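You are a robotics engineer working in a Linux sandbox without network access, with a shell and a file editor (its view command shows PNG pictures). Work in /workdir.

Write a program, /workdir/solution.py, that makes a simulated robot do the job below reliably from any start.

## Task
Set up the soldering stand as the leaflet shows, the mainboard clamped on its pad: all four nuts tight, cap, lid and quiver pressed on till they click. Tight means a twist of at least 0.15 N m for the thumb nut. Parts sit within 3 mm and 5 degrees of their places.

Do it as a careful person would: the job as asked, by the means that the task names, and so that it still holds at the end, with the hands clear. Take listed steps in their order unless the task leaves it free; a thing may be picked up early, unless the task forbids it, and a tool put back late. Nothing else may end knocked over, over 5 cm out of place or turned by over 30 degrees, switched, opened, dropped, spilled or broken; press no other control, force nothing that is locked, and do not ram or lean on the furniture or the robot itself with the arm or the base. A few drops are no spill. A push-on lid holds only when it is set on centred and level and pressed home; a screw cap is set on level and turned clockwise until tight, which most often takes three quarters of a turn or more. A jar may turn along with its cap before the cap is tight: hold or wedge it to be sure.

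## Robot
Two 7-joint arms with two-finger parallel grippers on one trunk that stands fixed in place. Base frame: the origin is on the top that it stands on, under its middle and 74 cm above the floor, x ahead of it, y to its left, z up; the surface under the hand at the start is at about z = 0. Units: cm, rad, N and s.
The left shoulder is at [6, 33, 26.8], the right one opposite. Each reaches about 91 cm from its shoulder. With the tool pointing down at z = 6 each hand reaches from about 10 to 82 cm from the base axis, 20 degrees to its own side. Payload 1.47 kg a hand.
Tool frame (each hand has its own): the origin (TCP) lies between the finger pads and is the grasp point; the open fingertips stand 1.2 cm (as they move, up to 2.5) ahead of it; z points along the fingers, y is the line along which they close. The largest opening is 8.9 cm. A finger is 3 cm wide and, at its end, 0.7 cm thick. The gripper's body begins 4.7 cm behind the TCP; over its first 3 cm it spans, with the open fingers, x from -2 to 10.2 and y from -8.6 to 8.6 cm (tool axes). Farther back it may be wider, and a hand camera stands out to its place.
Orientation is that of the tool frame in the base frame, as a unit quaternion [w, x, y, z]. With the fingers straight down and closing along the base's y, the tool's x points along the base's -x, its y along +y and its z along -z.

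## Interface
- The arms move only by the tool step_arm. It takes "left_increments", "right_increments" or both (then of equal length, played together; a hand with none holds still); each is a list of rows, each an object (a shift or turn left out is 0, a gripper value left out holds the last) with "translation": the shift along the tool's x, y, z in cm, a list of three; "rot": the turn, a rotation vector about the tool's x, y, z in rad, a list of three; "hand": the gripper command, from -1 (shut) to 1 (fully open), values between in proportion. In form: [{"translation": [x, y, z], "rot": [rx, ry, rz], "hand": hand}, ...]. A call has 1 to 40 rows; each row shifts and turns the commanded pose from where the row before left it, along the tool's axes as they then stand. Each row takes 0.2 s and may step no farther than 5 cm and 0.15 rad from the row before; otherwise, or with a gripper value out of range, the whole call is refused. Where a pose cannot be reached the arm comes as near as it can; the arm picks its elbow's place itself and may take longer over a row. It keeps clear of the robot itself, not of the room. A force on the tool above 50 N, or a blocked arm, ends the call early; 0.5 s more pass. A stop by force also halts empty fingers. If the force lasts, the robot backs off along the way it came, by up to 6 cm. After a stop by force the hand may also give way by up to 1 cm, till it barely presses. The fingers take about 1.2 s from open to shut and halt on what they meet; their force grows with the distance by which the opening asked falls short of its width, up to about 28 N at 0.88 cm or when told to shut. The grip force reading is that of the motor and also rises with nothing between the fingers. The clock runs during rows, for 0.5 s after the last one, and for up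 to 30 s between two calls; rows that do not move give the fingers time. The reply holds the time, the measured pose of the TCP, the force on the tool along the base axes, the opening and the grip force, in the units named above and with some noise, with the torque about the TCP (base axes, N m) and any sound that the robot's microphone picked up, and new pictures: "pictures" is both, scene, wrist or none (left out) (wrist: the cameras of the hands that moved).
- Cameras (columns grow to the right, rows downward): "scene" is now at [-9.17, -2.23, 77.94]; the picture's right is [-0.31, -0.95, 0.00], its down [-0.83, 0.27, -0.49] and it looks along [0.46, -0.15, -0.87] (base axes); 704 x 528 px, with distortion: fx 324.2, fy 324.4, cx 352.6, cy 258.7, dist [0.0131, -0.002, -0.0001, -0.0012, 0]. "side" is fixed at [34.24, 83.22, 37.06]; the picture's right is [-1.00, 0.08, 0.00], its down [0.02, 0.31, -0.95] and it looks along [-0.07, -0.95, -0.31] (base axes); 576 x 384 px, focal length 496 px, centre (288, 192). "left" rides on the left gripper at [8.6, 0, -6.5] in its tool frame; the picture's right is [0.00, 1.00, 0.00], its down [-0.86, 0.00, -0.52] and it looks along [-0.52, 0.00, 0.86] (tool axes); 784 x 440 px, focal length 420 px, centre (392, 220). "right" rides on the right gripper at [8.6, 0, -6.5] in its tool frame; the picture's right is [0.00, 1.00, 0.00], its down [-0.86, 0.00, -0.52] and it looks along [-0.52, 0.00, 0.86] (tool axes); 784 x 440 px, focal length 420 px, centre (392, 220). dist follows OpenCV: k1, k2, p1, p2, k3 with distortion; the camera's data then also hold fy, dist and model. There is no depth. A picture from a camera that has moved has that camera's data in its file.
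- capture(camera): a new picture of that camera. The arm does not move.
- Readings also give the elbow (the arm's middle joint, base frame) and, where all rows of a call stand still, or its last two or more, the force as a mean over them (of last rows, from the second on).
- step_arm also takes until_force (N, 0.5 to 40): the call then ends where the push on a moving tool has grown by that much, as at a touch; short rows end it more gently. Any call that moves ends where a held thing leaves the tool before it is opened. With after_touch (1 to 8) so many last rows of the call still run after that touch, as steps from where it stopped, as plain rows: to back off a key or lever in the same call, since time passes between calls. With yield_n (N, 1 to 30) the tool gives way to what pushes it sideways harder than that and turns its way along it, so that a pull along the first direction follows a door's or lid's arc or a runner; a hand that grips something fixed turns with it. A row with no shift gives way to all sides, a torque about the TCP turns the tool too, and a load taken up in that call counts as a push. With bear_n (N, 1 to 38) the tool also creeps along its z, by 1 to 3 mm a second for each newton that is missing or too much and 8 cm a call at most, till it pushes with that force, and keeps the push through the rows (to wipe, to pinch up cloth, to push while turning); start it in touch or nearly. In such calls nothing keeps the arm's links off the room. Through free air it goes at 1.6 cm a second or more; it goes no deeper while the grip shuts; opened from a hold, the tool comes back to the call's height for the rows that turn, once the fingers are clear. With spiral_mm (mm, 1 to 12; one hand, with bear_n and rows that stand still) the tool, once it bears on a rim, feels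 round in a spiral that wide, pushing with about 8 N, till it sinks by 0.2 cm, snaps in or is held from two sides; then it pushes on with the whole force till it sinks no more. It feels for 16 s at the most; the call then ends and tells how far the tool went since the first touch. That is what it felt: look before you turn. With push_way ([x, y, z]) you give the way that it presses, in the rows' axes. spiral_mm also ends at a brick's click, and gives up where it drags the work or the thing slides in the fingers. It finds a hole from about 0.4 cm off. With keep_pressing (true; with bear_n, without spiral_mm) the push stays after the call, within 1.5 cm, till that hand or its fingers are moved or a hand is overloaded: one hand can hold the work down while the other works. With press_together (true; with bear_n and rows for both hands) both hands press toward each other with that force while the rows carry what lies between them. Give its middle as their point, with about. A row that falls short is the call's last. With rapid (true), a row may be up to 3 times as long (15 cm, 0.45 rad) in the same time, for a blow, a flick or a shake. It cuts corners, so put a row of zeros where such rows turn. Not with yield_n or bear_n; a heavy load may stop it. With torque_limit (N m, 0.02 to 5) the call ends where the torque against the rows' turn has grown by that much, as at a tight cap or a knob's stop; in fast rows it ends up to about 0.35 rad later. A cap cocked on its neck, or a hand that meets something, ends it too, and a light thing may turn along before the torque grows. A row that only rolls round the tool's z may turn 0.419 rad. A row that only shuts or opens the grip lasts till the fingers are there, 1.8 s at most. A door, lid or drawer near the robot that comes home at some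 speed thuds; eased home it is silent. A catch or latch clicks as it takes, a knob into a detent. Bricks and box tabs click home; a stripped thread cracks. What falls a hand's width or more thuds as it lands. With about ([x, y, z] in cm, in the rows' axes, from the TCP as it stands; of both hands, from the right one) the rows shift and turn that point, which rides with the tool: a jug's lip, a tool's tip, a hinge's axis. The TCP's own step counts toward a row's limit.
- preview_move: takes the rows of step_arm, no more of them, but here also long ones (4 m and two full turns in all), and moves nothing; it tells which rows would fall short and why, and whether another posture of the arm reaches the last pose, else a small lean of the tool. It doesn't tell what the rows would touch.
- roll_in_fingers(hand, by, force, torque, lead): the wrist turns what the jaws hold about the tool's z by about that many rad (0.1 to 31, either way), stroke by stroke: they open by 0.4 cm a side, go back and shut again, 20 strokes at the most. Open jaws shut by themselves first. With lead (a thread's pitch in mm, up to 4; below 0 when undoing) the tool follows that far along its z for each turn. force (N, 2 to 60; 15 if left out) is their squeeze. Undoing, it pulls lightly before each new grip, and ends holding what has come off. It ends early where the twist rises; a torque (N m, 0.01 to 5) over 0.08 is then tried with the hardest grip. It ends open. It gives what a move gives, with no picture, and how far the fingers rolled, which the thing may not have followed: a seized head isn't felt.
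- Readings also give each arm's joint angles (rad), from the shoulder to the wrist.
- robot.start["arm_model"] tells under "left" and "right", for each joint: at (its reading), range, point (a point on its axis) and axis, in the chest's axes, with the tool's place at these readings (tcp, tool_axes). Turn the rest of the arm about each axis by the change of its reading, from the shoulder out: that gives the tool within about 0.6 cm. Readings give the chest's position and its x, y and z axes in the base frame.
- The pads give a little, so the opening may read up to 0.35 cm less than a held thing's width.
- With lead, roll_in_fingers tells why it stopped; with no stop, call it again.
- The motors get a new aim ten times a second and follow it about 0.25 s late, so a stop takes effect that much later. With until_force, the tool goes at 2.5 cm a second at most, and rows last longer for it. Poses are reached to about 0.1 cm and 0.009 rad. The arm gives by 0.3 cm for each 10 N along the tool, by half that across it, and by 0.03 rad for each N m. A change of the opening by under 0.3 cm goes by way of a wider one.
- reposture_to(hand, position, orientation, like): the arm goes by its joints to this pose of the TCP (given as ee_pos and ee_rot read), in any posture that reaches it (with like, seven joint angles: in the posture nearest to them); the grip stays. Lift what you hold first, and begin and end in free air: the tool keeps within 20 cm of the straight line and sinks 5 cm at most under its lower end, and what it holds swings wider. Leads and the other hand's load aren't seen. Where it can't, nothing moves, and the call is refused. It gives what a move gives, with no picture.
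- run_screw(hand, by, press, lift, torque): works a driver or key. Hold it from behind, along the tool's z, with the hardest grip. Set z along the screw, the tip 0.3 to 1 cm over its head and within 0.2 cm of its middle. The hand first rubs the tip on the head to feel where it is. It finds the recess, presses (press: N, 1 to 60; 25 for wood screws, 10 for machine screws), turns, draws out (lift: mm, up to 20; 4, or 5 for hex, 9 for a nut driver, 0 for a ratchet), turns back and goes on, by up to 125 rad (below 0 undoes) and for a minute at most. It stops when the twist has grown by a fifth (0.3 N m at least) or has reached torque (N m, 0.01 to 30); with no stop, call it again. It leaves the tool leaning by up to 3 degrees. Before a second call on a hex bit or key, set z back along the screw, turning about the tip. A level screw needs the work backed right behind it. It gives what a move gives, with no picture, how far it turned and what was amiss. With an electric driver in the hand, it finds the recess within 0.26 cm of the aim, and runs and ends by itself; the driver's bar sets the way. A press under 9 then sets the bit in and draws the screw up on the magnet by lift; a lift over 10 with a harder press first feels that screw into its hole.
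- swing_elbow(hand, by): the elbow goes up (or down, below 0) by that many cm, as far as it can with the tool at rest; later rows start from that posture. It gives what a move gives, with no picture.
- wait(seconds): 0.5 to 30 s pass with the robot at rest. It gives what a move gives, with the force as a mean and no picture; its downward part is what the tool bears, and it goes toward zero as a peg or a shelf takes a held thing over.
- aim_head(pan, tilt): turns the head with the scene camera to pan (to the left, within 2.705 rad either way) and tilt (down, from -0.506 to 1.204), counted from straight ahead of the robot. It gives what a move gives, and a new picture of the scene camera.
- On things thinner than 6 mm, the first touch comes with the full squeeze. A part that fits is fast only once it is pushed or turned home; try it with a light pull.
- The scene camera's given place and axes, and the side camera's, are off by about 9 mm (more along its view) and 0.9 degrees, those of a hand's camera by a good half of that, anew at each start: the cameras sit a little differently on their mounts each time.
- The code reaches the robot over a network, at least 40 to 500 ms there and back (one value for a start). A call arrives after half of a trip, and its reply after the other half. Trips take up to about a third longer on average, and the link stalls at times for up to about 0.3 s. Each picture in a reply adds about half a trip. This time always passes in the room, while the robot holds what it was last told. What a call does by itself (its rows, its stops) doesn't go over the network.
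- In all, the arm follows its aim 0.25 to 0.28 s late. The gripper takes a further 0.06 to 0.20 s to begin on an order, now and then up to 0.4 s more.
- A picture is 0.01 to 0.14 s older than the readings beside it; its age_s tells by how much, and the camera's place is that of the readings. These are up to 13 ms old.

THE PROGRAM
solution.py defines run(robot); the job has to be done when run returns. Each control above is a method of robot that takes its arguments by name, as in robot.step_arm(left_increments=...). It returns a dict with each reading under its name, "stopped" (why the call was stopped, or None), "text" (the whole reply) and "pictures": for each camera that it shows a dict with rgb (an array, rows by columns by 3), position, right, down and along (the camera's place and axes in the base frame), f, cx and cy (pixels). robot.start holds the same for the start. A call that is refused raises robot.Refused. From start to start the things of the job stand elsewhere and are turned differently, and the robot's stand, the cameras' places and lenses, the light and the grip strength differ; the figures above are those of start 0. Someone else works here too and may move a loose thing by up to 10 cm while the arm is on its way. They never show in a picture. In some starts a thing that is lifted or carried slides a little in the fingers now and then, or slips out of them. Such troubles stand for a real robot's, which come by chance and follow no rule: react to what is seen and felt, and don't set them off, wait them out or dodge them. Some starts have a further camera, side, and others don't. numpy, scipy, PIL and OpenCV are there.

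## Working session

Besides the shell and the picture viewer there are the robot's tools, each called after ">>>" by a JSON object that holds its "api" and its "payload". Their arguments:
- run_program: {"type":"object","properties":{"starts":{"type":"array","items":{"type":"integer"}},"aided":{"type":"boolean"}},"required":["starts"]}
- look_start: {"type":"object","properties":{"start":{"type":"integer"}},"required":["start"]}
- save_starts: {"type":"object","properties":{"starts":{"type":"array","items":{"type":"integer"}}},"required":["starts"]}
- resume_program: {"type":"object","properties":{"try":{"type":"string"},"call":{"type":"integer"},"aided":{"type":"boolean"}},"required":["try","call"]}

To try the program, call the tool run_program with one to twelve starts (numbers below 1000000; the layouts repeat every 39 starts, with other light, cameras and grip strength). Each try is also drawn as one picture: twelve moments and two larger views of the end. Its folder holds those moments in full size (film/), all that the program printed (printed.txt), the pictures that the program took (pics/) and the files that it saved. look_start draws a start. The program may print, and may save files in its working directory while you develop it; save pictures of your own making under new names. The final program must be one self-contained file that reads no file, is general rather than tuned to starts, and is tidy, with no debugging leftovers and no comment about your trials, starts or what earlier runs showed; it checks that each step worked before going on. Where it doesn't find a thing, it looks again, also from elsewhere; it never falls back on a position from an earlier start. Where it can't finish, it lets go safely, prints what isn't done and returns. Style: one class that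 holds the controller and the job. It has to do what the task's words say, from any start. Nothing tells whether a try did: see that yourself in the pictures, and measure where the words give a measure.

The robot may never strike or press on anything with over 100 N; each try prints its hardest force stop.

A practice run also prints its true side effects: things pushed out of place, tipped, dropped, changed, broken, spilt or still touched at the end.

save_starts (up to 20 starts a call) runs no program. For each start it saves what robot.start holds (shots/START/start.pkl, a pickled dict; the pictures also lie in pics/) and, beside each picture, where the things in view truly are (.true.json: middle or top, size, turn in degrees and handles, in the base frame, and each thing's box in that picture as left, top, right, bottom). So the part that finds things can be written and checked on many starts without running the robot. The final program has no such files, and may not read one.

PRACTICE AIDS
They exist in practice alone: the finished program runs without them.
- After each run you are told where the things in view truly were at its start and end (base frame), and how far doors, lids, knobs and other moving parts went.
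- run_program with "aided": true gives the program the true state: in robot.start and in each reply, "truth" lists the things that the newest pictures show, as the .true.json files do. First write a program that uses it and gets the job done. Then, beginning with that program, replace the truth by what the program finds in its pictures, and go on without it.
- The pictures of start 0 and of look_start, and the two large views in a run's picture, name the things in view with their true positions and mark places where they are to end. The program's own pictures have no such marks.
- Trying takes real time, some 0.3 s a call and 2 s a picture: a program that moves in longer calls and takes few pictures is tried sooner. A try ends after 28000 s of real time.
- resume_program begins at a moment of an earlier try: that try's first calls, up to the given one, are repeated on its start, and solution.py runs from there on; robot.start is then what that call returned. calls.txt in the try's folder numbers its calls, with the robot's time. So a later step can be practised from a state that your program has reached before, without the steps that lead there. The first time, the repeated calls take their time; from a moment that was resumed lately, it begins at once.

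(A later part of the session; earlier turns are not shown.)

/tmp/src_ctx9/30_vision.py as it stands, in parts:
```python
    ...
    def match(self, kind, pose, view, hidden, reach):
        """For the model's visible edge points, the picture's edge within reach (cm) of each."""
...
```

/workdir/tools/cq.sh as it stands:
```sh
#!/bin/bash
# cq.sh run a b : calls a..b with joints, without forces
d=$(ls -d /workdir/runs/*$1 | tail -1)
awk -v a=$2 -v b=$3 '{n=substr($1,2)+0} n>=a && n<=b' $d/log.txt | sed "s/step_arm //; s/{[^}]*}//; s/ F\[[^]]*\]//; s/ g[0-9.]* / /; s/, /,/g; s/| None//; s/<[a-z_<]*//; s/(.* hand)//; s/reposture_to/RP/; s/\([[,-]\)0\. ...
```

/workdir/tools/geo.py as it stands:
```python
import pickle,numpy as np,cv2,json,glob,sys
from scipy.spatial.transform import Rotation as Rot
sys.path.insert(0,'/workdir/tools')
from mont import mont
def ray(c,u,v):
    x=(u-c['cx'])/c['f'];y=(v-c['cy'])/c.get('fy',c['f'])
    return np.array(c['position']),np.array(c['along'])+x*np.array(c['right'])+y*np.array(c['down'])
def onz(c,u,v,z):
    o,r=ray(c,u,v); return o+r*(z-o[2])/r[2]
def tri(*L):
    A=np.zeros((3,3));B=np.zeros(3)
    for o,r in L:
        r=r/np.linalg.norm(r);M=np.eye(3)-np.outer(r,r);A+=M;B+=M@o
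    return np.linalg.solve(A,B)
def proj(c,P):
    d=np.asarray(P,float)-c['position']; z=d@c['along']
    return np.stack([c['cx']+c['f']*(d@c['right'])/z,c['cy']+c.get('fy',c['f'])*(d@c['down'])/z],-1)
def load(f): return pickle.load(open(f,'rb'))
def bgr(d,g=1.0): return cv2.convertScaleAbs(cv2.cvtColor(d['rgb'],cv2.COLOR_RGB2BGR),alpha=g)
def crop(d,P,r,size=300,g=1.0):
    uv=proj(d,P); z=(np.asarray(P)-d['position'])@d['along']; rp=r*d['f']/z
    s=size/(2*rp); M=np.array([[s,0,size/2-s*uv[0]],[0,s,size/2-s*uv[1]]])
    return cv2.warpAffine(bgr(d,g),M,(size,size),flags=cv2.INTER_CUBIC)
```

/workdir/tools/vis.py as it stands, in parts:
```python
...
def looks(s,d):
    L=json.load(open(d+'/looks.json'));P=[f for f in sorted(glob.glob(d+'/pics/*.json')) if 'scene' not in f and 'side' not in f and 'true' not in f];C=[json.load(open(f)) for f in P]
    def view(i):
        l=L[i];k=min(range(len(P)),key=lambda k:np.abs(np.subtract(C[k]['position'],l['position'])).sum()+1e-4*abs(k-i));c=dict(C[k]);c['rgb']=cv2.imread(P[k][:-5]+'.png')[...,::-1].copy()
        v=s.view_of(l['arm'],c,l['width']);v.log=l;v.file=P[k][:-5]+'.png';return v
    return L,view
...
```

```bash
cd /workdir/tools; cat > t_ref2.py <<'E'
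import re,glob,ast,pickle,numpy as np
ok=[]
for f in sorted(glob.glob('../runs/01[345]_*/log.txt')):
    for l in open(f):
        m=re.match(r'#(\d+) t\S+ (\w+) (\w) .* q(\[[^\]]*\]) \| (.*)',l)
        if m and 'refused' not in m[5] and 'would meet' not in m[5] and m[2] in('reposture_to','step_arm'): ok.append(ast.literal_eval(m[4])+[m[2]=='reposture_to'])
ok=np.array(ok);_,ref=pickle.load(open('/tmp/ref.pkl','rb'));R=np.array([r[4] for r in ref if r[5][0]=='R'])
print('max q6',np.sort(ok[:,5])[-8:], 'q5',np.sort(np.abs(ok[:,4]))[-8:],'q7',np.sort(np.abs(ok[ok[:,7]>0,6]))[-8:])
for lo in np.arange(-1.6,1.4,.3):
    row=[]
    for b in (-1.8,-1.2,-.95,-.8,-.65,-.4):
        hi={-1.8:-1.2,-1.2:-.95,-.95:-.8,-.8:-.65,-.65:-.4,-.4:2}[b]
        a=ok[(ok[:,2]>=lo)&(ok[:,2]<lo+.3)&(ok[:,1]>=b)&(ok[:,1]<hi)&(ok[:,7]>0)];r=R[(R[:,2]>=lo)&(R[:,2]<lo+.3)&(R[:,1]>=b)&(R[:,1]<hi)&(R[:,3]>2.85)]
        row.append(f"{a[:,3].max() if len(a) else 0:.2f}/{r[:,3].min() if len(r) else 0:.2f}".replace('0.00','  - '))
    print(f'{lo:5.1f}',*row)
E
python3 t_ref2.py; cd ..; grep -h "=====\|FAILED\|RESULT\|FELL" runs/015_start137/printed.txt runs/015_start138/printed.txt | tr '\n' ';' | sed 's/=====//g'; python3 tools/lg.py 015_start137 140 460 "plan|POST|ODD|short|examine" 24 | cut -c1-170
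```

```text
max q6 [2.49 2.51 2.51 2.52 2.57 2.78 2.79 2.84] q5 [2.71 2.85 2.86 2.92 2.92 2.92 2.93 2.93] q7 [2.98 2.98 2.98 2.98 3.   3.   3.   3.  ]
 -1.6   - /  -    - /  -    - /  -    - /  -    - /  -  2.78/2.93
 -1.3 3.08/  -  3.04/  -  3.00/  -    - /  -    - /  -  2.29/  - 
 -1.0 3.08/  -  3.10/  -  2.99/  -  3.01/  -  2.92/  -  2.33/  - 
 -0.7 3.09/3.10 3.04/  -  3.06/  -  3.03/  -  2.96/  -  2.87/  - 
 -0.4   - /  -  3.06/  -  2.89/  -  2.77/  -  2.95/  -  2.78/  - 
 -0.1 2.79/  -  3.08/  -  3.01/  -  3.02/3.08 3.07/  -  2.93/  - 
  0.2   - /  -  2.98/  -  2.94/3.09 3.06/  -  2.96/  -  2.88/  - 
  0.5 3.09/  -  2.97/3.13 2.95/  -  2.87/  -  2.96/  -  2.88/  - 
  0.8 2.97/3.06 2.80/3.05   - /3.01 2.74/  -    - /  -  2.50/  - 
  1.1   - /  -    - /  -    - /  -    - /  -    - /  -  2.47/  - 
89.0 #49  0 pad;392.9 #182  1 mainboard;438.7 #203  2 spacer;486.3 #226  3 spacer;535.8 #250  4 spacer;631.4 #290  5 spacer;998.0 #407 FAILED 5 spacer;998.0 #407  6 bar;1052.9 #431  7 bar;1098.8 #452  12 tin;1141.7 #472  13 reel;1190.3 #493  14 cap;1235.6 #516  15 wiper;1282.9 #540  16 pot;1324.5 #559  17 lid;1369.1 #581  18 quiver;1471.7 #627  19 iron;1585.0 #676  inspect;1604.3 #685 RESULT undone ['spacer', 'nut', 'nut', 'nut', 'nut'] failed [5];95.9 #51  0 pad;172.1 #72  1 mainboard;219.0 #92  2 spacer;306.5 #137  3 spacer;358.9 #163  4 spacer;405.8 #186  5 spacer;518.0 #238  6 bar;560.9 #257  7 bar;606.4 #278  8 nut;832.9 #303  9 nut;1056.8 #328  10 nut;1273.2 #352  11 nut;1486.9 #376  12 tin;1532.5 #397  13 reel;1577.2 #417  14 cap;1624.8 #440  15 wiper;1688.8 #465  16 pot;1733.8 #486  17 lid;1781.8 #508  18 quiver;    if not s.fill(seat): s.note('FAILED',s.tag); failed.append(k);152#72 plan pad left detour 5.8 [-1.66 . 2.16] lean 70 slants [70,70] to [52. 8. .1] 0 
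187#85 POSTURE refused: it found no way there; nothing moved q[.68,.59,.46,1.57,-.5,2.14,-2.0] LIKE[.76,.13,-.02,2.51,-2.18,.88,2.7] pos[50.6,8.0,14.0]
214#98 plan pad
226#104 plan pad
237#110 plan pad right detour 6.03 [-1.66 . 2.16] lean 70 slants [70,70] to [52. 8. .1] 0 
266#123 POSTURE refused: it found no way there; nothing moved q[2.2,.18,-2.24,2.7,1.67,2.12,-2.4] LIKE[1.69,.08,-1.17,2.41,.03,1.85,-.54] pos[18.7,-25.7,17.6]
295#137 plan pad left detour 6.7 [-1.66 . 2.16] lean 70 slants [70,70] to [52. 8. .1] 0 
354#163 plan pad right direct 1.63 [. . 2.32] lean 0 slants [0,0] to [28.2 -35.5 1.1] 0 
380#175 POSTURE refused: it found no way there; nothing moved q[-.38,-.29,.65,2.74,.54,.66,.34] LIKE[-.76,-.88,.83,3.02,.76,.96,.92] pos[28.2,-35.7,8.6]
390#180  short [-. -.01 .06] [.1,-.7,.3] T
408#188 plan mainboard right direct .2 [-. . 1.7] lean 0 slants [0,0] to [28.2 -35.5 2.] 0 
427#196 POSTURE refused: it found no way there; nothing moved q[.84,-.52,.0,3.01,.0,.66,-.73] LIKE[-.77,-.82,.88,3.04,.81,.89,-2.22] pos[28.1,-35.6,7.2]
436#201  short [.08 .05 .7] [-.6,.2,.5] T
452#210 plan spacer right direct 1.02 [.9 . 2.77] lean 0 slants [0,0] to [24.3 -32.7 1.1] 0 
```

```bash
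cd /workdir; for r in runs/015_start*; do echo -n "$r: "; grep -o "^#[0-9]* t[0-9.]*.*hardest press[^:]*: [0-9]* N" $r/log.txt | awk '{n=$(NF-1); if(n!=p){printf "%s %s %s %s ->%sN; ",$1,$2,$3,$6,n; p=n}}'; echo; done; tools/cq.sh 015_start135 587 592 250; python3 tools/lg.py 015_start138 1780 2600 "plan|POST|ODD|short|examine|locate|hold|FELL" 40 | cut -c1-150
```

```text
runs/015_start119: 
runs/015_start124: 
runs/015_start125: 
runs/015_start130: 
runs/015_start132: 
runs/015_start135: #589 t2035.0 reposture_to swing<assume<park<travel<sei ->33N; 
runs/015_start137: 
runs/015_start138: 
runs/015_start142: 
runs/015_start144: 
runs/015_start145: 
runs/015_start149: 
#587 t2031.3 l n1 rise  -> [-4.13,-21.17,13.96] w8.88 q[1.54,.36,.34,1.88,-.46,.94,-1.42]  | 
#587 t2031.3 RP l n0 swing  -> [-4.13,-21.17,13.96] w8.88 q[1.54,.36,.34,1.88,-.46,.94,-1.42] | REFUSED | q[1.54,.36,.34,1.88,-.46,.94,-1.42] LIKE[1.52,.04,.12,2.08,-.34,.97,-1.45] pos[8.0,-16.4,21.2]
#588 t2033.4 l n7 rise  -> [-5.12,-19.91,19.47] w8.88 q[1.53,.26,.38,1.85,-.4,1.06,-1.46]  | left hand out of reach,approached as far as the arm can: row 3 (row 3: the arm would meet the
#589 t2035.0 RP l n0 swing  -> [5.82,-14.63,17.72] w8.88 q[1.56,.13,.21,2.07,-.52,1.08,-1.77] | stopped : the arm was blocked (arm near the
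#590 t2036.2 RP l n0 swing  -> [7.15,-14.02,18.26] w8.88 q[1.52,.11,.21,2.07,-.48,1.1,-1.77] | stopped : the arm was blocked (arm near the
#591 t2038.1 RP r n0 swing  -> [18.55,-57.01,44.59] w8.87 q[-.74,-.34,-.3,1.7,.01,2.1,2.62]  | hardest press of base,trunk or arm so far: 33 N / stops so far: 2
#592 t2039.8 RP r n0 swing  -> [-7.33,-55.9,38.74] w8.87 q[-1.42,-.18,-.65,1.75,.01,2.19,2.53]  | hardest press of base,trunk or arm so far: 33 N / stops so far: 2
1797#516 locate quiver [18.89 -27.79 1.38] 79 .63
1797#516 plan quiver left detour 2.45 [1.28 -. 1.56] lean 100 slants [21,21] to [38.7 53.5 1.4] 79 
1824#525 hold quiver [.43 -.2 1.61] change [-.13 -.2 -.] [-. -.011 -.053] .5
1856#539 locate quiver [39.21 53.32 1.5] 79 .68
1856#539 plan quiver left detour 2.36 [1.65 -. 4.28] lean 30 slants [49,30] to [38. 53. .1] 0 
1898#555 locate quiver [39.26 53.29 1.51] 79 .7
1898#555 plan quiver left detour 3.73 [-2.53 . 3.54] lean 50 slants [29,50] to [38. 53. .1] 0 
1939#569 locate quiver [39.24 53.32 1.51] 79 .7
1939#569 plan quiver left detour 5.71 [-.1 . 2.83] lean 50 slants [29,30] to [38.3 53.1 .5] 20 
1960#573 locate quiver [39.23 53.3 1.48] 79 .7
1960#573 plan quiver left detour 6.86 [1.65 -. 4.68] lean 30 slants [49,30] to [45. 53. .1] 0 
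1984#580 hold quiver [1.28 -.01 3.79] change [-.02 -. .] [. -.001 -.01] .66
Traceback (most recent call last):
File "<frozen runpy>", line 203, in _run_module_as_main
File "<frozen runpy>", line 88, in _run_code
File "solution.py", line 2059, in run
if not s.fill(seat): s.note('FAILED',s.tag); failed.append(k)
~~~~~~^^^^^^
File "solution.py", line 1934, in fill
if self.attempt(thing, seat):
~~~~~~~~~~~~^^^^^^^^^^^^^
File "solution.py", line 1963, in attempt
self.set_down(thing, plan, plan.end @ plan.hold)
~~~~~~~~~~~~~^^^^^^^^^^^^^^^^^^^^^^^^^^^^^^^^^^^
File "solution.py", line 1739, in set_down
if self.travel(arm, shifted(put, UP * 1.5), put) and self.held:
~~~~~~~~~~~^^^^^^^^^^^^^^^^^^^^^^^^^^^^^^^^^^
File "solution.py", line 785, in travel
if self.approach(arm, poses, pictures):
~~~~~~~~~~~~~^^^^^^^^^^^^^^^^^^^^^^
File "solution.py", line 792, in approach
low = held and self.low_route(arm, poses)
~~~~~~~~~~~~~~^^^^^^^^^^^^
File "solution.py", line 657, in low_route
way = [start, *self.level_legs(arm, start, postures[0])]
~~~~~~~~~~~~~~~^^^^^^^^^^^^^^^^^^^^^^^^^
File "solution.py", line 636, in level_legs
return [end] if middle is None else self.level_legs(arm, start, middle) + self.level_legs(arm, middle, end)
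... 66
```

```bash
cd /workdir; grep -h "follow quiver" runs/015_start138/printed.txt; grep "close_on" runs/015_start138/log.txt | tail -16 | cut -c1-210 | sed 's/0\././g;s/, /,/g;s/step_arm //;s/<seize<attempt[<a-z]*//;s/q\[[^]]*\]//'; python3 - <<'E'
import json
L=json.load(open('/workdir/runs/015_start138/looks.json'))
print([(i,l['call'],l['caller'][:5]) for i,l in enumerate(L) if l['call']>520])
E
sed -n 1,60p tools/vis.py | grep "def "
```

```text
1817.5 #522 follow quiver [-0.14  0.04  0.  ] 0.0 0.56
1872.6 #543 follow quiver [-0.  0.  0.] -0.003 0.71
1912.4 #558 follow quiver [-0.    0.02 -0.  ] 0.0 0.69
1976.8 #577 follow quiver [-0.   -0.02  0.  ] -0.004 0.73
#477 t1716.8 r n1 grip<close_on {} -> [29.69,-14.67,3.61] F[-.5,.8,.2] w4.75 g27.1  | None | 
#498 t1758.6 r n7 lower<close_on {'until_force': 4.0} -> [16.05,2.6,3.95] F[.1,-.6,-.6] w6.36 g.1  | None | 
#499 t1761.9 r n12 lower<close_on {'until_force': 3.0} -> [15.99,2.57,2.47] F[-.2,.4,-.2] w6.36 g.0  | None | 
#500 t1764.0 r n1 grip<close_on {} -> [15.98,2.56,2.47] F[-.1,-.1,-.2] w4.91 g27.3  | None | 
#523 t1819.8 l n7 lower<close_on {'until_force': 4.0} -> [18.14,-27.33,4.71] F[-.1,-.1,-.7] w4.1 g.1  | None | 
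#524 t1823.0 l n12 lower<close_on {'until_force': 3.0} -> [18.06,-27.35,3.23] F[.1,-.3,-.5] w4.1 g.0  | None | 
#525 t1824.5 l n1 grip<close_on {} -> [18.06,-27.35,3.24] F[-1.2,.0,-.2] w2.79 g27.6  | None | 
#544 t1874.9 l n7 lower<close_on {'until_force': 4.0} -> [35.56,51.23,4.46] F[-.1,.6,-.5] w3.31 g.0  | None | 
#545 t1878.0 l n12 lower<close_on {'until_force': 3.0} -> [35.61,51.22,2.96] F[.1,-.9,.5] w3.31 g.1  | None | 
#546 t1879.5 l n1 grip<close_on {} -> [35.61,51.23,2.97] F[-.5,.4,1.1] w2.81 g27.7  | None | 
#559 t1914.7 l n7 lower<close_on {'until_force': 4.0} -> [35.88,51.54,4.67] F[-.2,.3,-.5] w3.33 g.1  | None | 
#560 t1917.9 l n12 lower<close_on {'until_force': 3.0} -> [35.8,51.38,3.35] F[.1,-1.0,.0] w3.33 g.0  | None | 
#561 t1919.6 l n1 grip<close_on {} -> [35.81,51.38,3.36] F[.1,.3,-.3] w2.79 g28.3  | None | 
#578 t1979.2 l n7 lower<close_on {'until_force': 4.0} -> [35.27,51.11,4.69] F[.5,.1,-.3] w3.26 g.2  | None | 
#579 t1982.4 l n12 lower<close_on {'until_force': 3.0} -> [35.22,51.03,3.14] F[-.4,-.3,-.2] w3.26 g.1  | None | 
#580 t1983.7 l n1 grip<close_on {} -> [35.23,51.05,3.14] F[-.6,.0,-.1] w1.89 g27.4  | None | 
[(133, 522, 'seize'), (134, 525, 'seize'), (135, 537, 'views'), (136, 539, 'views'), (137, 543, 'seize'), (138, 553, 'views'), (139, 555, 'views'), (140, 558, 'seize'), (141, 567, 'views'), (142, 569, 'views'), (143, 571, 'views'), (144, 573, 'views'), (145, 577, 'seize'), (146, 580, 'seize')]
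def stand(n):
def draw(s,view,kind,pose,size=220,r=None,g=1.3,txt='',hidden=NOTHING):
def classmap(s,view):
def survey(n):
def looks(s,d):
    def view(i):
def replay(run,state='state0.pkl'):
def plane(s,v,pose,hx,hy,z,k=20,g=1.3):
def overlay(s,v,items,g=1.5):
```

```bash
cd /workdir; grep -n "def hand_points" -A24 src/10_parts.py; grep -n "def distance_to" -A14 src/10_parts.py; grep -n "^def solid" -A22 src/10_parts.py; grep -n "def refit" -A32 src/30_vision.py
```

```text
135:def hand_points(width):
136-    """Points on the fingers' ends and on the underside of the gripper's body, in tool axes."""
137-    tip = fingertip(width)
138-    ends = [(x, side * (width / 2 + out), tip - back) for x in np.linspace(-1.5, 1.5, 7) for side in (-1, 1)
139-            for back, thick in ((0, 0.7), (1.1, 0.7), (2.2, 1.25), (4.0, 1.4)) for out in (0, thick)]
140-    body = [(x, y, -4.7) for x in (-2, 0, 2) for y in np.linspace(-1, 1, 9) * (4.5 + width / 2.2)]
141-    body += [(x, y, -4.7) for x in (4, 6, 8, 10.2) for y in (-2.5, 0, 2.5)]
142-    body += [(x, y, z) for x in (-4.3, 4.3) for y in (-2, 0, 2) for z in (-11, -14)]
143-    return np.array(ends + body, float)
144-
145-
146-# ---------------------------------------------------------------- the things
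147-
148-# A colour is told by its logarithms, counted from the mat's: red and blue against
149-# green, cool (blue against red), light, and glint (light against its surroundings).
150-SOFTNESS = dict(red=0.06, blue=0.06, cool=0.04, light=0.2, glint=0.2)
151-PAINTS = {
152-    "mat": [dict(red=(-0.1, 0.09), blue=(-0.12, 0.1), light=(-0.8, 0.5))],
153-    "white": [dict(red=(0.11, 0.36), blue=(-0.05, 0.24), light=(0.25, 9))],
154-    "slate": [dict(red=(0.07, 0.3), blue=(0.08, 0.35), cool=(-0.05, 0.2), light=(-0.8, 0.5))],
155-    "grey": [dict(red=(0.09, 0.26), cool=(-0.1, 0.1), light=(-0.25, 0.5))],
156-    "black": [dict(red=(-0.1, 0.45), blue=(-0.22, 0.3), light=(-9, -0.7)),
157-              dict(red=(0.1, 0.3), blue=(0.06, 0.25), light=(-9, -0.25))],
158-    "board": [dict(red=(-2, 0.6), blue=(0.08, 2), cool=(-0.09, 2), light=(-9, 0.4)), dict(light=(-9, -0.4))],
159-    "red": [dict(red=(0.7, 9), blue=(-0.5, 0.3))],
54:def distance_to(solids, points):
55-    """Signed distance of each point from the nearest of the solids."""
56-    local = (points.reshape(-1, 3) - solids["pose"][:, None, :3, 3]) @ solids["pose"][:, :3, :3]
57-    x, y, z = np.abs(np.moveaxis(local, -1, 0) - np.outer(UP, solids["height"] / 2)[..., None])
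58-
59-    def corner(a, b):
60-        return np.hypot(np.maximum(a, 0), np.maximum(b, 0)) + np.minimum(np.maximum(a, b), 0)
61-
62-    side = np.where(solids["round"][:, None], np.hypot(x, y) - solids["half"][:, :1],
63-                    corner(x - solids["half"][:, :1], y - solids["half"][:, 1:]))
64-    return corner(side, z - solids["height"][:, None] / 2).min(0, initial=99.0).reshape(points.shape[:-1])
65-
66-
67-def rims(solids, spacing, every=False):
68-    """Points on the edges of solids, each with its edge's way and its way to the darker side."""
9:def solid(x, y, bottom, top, half, hole=0.0, paint="", skip="", shade=0, pose=np.eye(4)):
10-    """An upright tube (half is a radius) or box (half is a pair), maybe with a hole through it.
11-
12-    skip names the edges that do not show: T, B and S for top, bottom and sides,
13-    t and b for those of the hole.  shade is 1 where the solid is lighter than what
14-    is around it and -1 where it is darker; a second figure tells the same of its hole.
15-    """
16-    return np.array([(pose @ frame((x, y, bottom)), top - bottom, np.ndim(half) == 0,
17-                      half, hole, paint, skip, shade)], SOLID)
18-
19-
20-def placed(solids, pose):
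21-    out = solids.copy()
22-    out["pose"] = pose @ solids["pose"]
23-    return out
24-
25-
26-def joined(groups):
27-    return np.concatenate([NOTHING, *groups])
28-
29-
30-def ray_hits(solids, eye, rays, shrink=0.0):
31-    """How far along each ray each solid is met (solids by rays); inf for a miss."""
167:    def refit(self, kind, view, hidden, prior, nudges, enough=0.68):
168-        """The best fit on one picture, begun from the prior's pose with each of some nudges along its axes."""
169-        expected, axes, weights = prior
170-        middle, best = carry(expected, kind.middle), (expected, -1.0)
171-        for *shift, turn in [(0, 0, 0, 0), *nudges]:
172-            start = frame(middle + axes[:3, :3] @ shift, axes[:3, 2] * turn) @ shifted(expected, -middle)
173-            pose, met = self.fit(kind, start, [view], hidden, (0.25, 0.15, 0.1, 0.07), (start, axes, weights))
174-            best = (pose, met) if met > best[1] + 0.03 else best
175-            if best[1] > enough:
176-                break
177-        return best
178-
179-    def window(self, kind, view, spot, hidden):
180-        """The picture round a spot, in cells: their rays, colours and the ways of their edges."""
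181-        eye, centre = self.camera(view)[:3, 3], self.pixels(view, spot)
182-        cell = max(0.8, (kind.size + 0.2) * view.focal / np.linalg.norm(spot - eye) / (CELLS - 4))
183-        steps = np.arange(-CELLS - SLIDE, CELLS + SLIDE + 1) * cell
184-        grid = np.stack(np.meshgrid(steps, steps), -1) + centre
185-        rays = self.rays(view, grid.reshape(-1, 2))[1]
186-        clear = ray_hits(joined([hidden, view.fingers]), eye, rays).min(0).reshape(grid.shape[:2])
187-        clear[~self.inside(view, grid, 0)] = 0.0
188-        free = clear > np.linalg.norm(spot - eye) - 0.5
189-        image = self.sample(cv2.GaussianBlur(view.image, (0, 0), 0.4 * cell), grid)
190-        down, across = np.gradient(image, axis=(0, 1))
191-        ways = np.dstack([(across ** 2 - down ** 2).sum(2), 2 * (across * down).sum(2)])
192-        ways *= free[..., None] / (np.linalg.norm(ways, axis=2, keepdims=True) + 30 * min(cell, 3))
193-        colours = self.sample(view.colours, grid)
194-        like = np.dstack([self.likeness(colours, paint) for paint in kind.paints])
195-        layers = np.dstack([cv2.GaussianBlur(ways, (0, 0), 0.7), like * free[..., None]])
196-        return SimpleNamespace(view=view, eye=eye, centre=centre, cell=cell, clear=clear, like=like,
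197-                               rays=rays.reshape(*clear.shape, 3), layers=np.float32(layers))
198-
199-    @staticmethod
```

```bash
cd /workdir; grep -H "follow base" runs/01[45]*/printed.txt | awk '{ if ($NF<0.47) print }' | sed 's/runs\/01//;s/_start/ /;s/\/printed.txt:/ /;s/follow base//;s/0\././g;s/  */ /g' | tr '\n' ';'; grep -h "follow base" runs/01[45]*/printed.txt | wc -l
```

```text
5 119 251.8 #115 [ .09 -.03 -.02] .001 .44;5 119 1838.1 #545 [ .09 -.06 -. ] .002 .42;5 119 189.6 #570 [-.04 .01 -.01] .001 .43;5 119 2109.9 #684 [-.01 . . ] .001 .32;5 119 2175.7 #713 [-.06 .05 .01] .003 .32;5 119 2224.4 #735 [-.09 .45 . ] .002 .4;5 124 583.8 #265 [ .6 .06 -.01] -.0 .19;5 124 839.4 #397 [ .08 .45 -.01] .049 .32;5 124 1832.4 #659 [. . .] .0 .0;5 137 1403.2 #596 [ .09 -.03 -.01] .001 .43;5 137 146.3 #621 [-.03 . -.01] .001 .43;5 137 1508.2 #643 [. . .] .0 .0;5 137 1573.1 #672 [. . .] .0 .0;297
```

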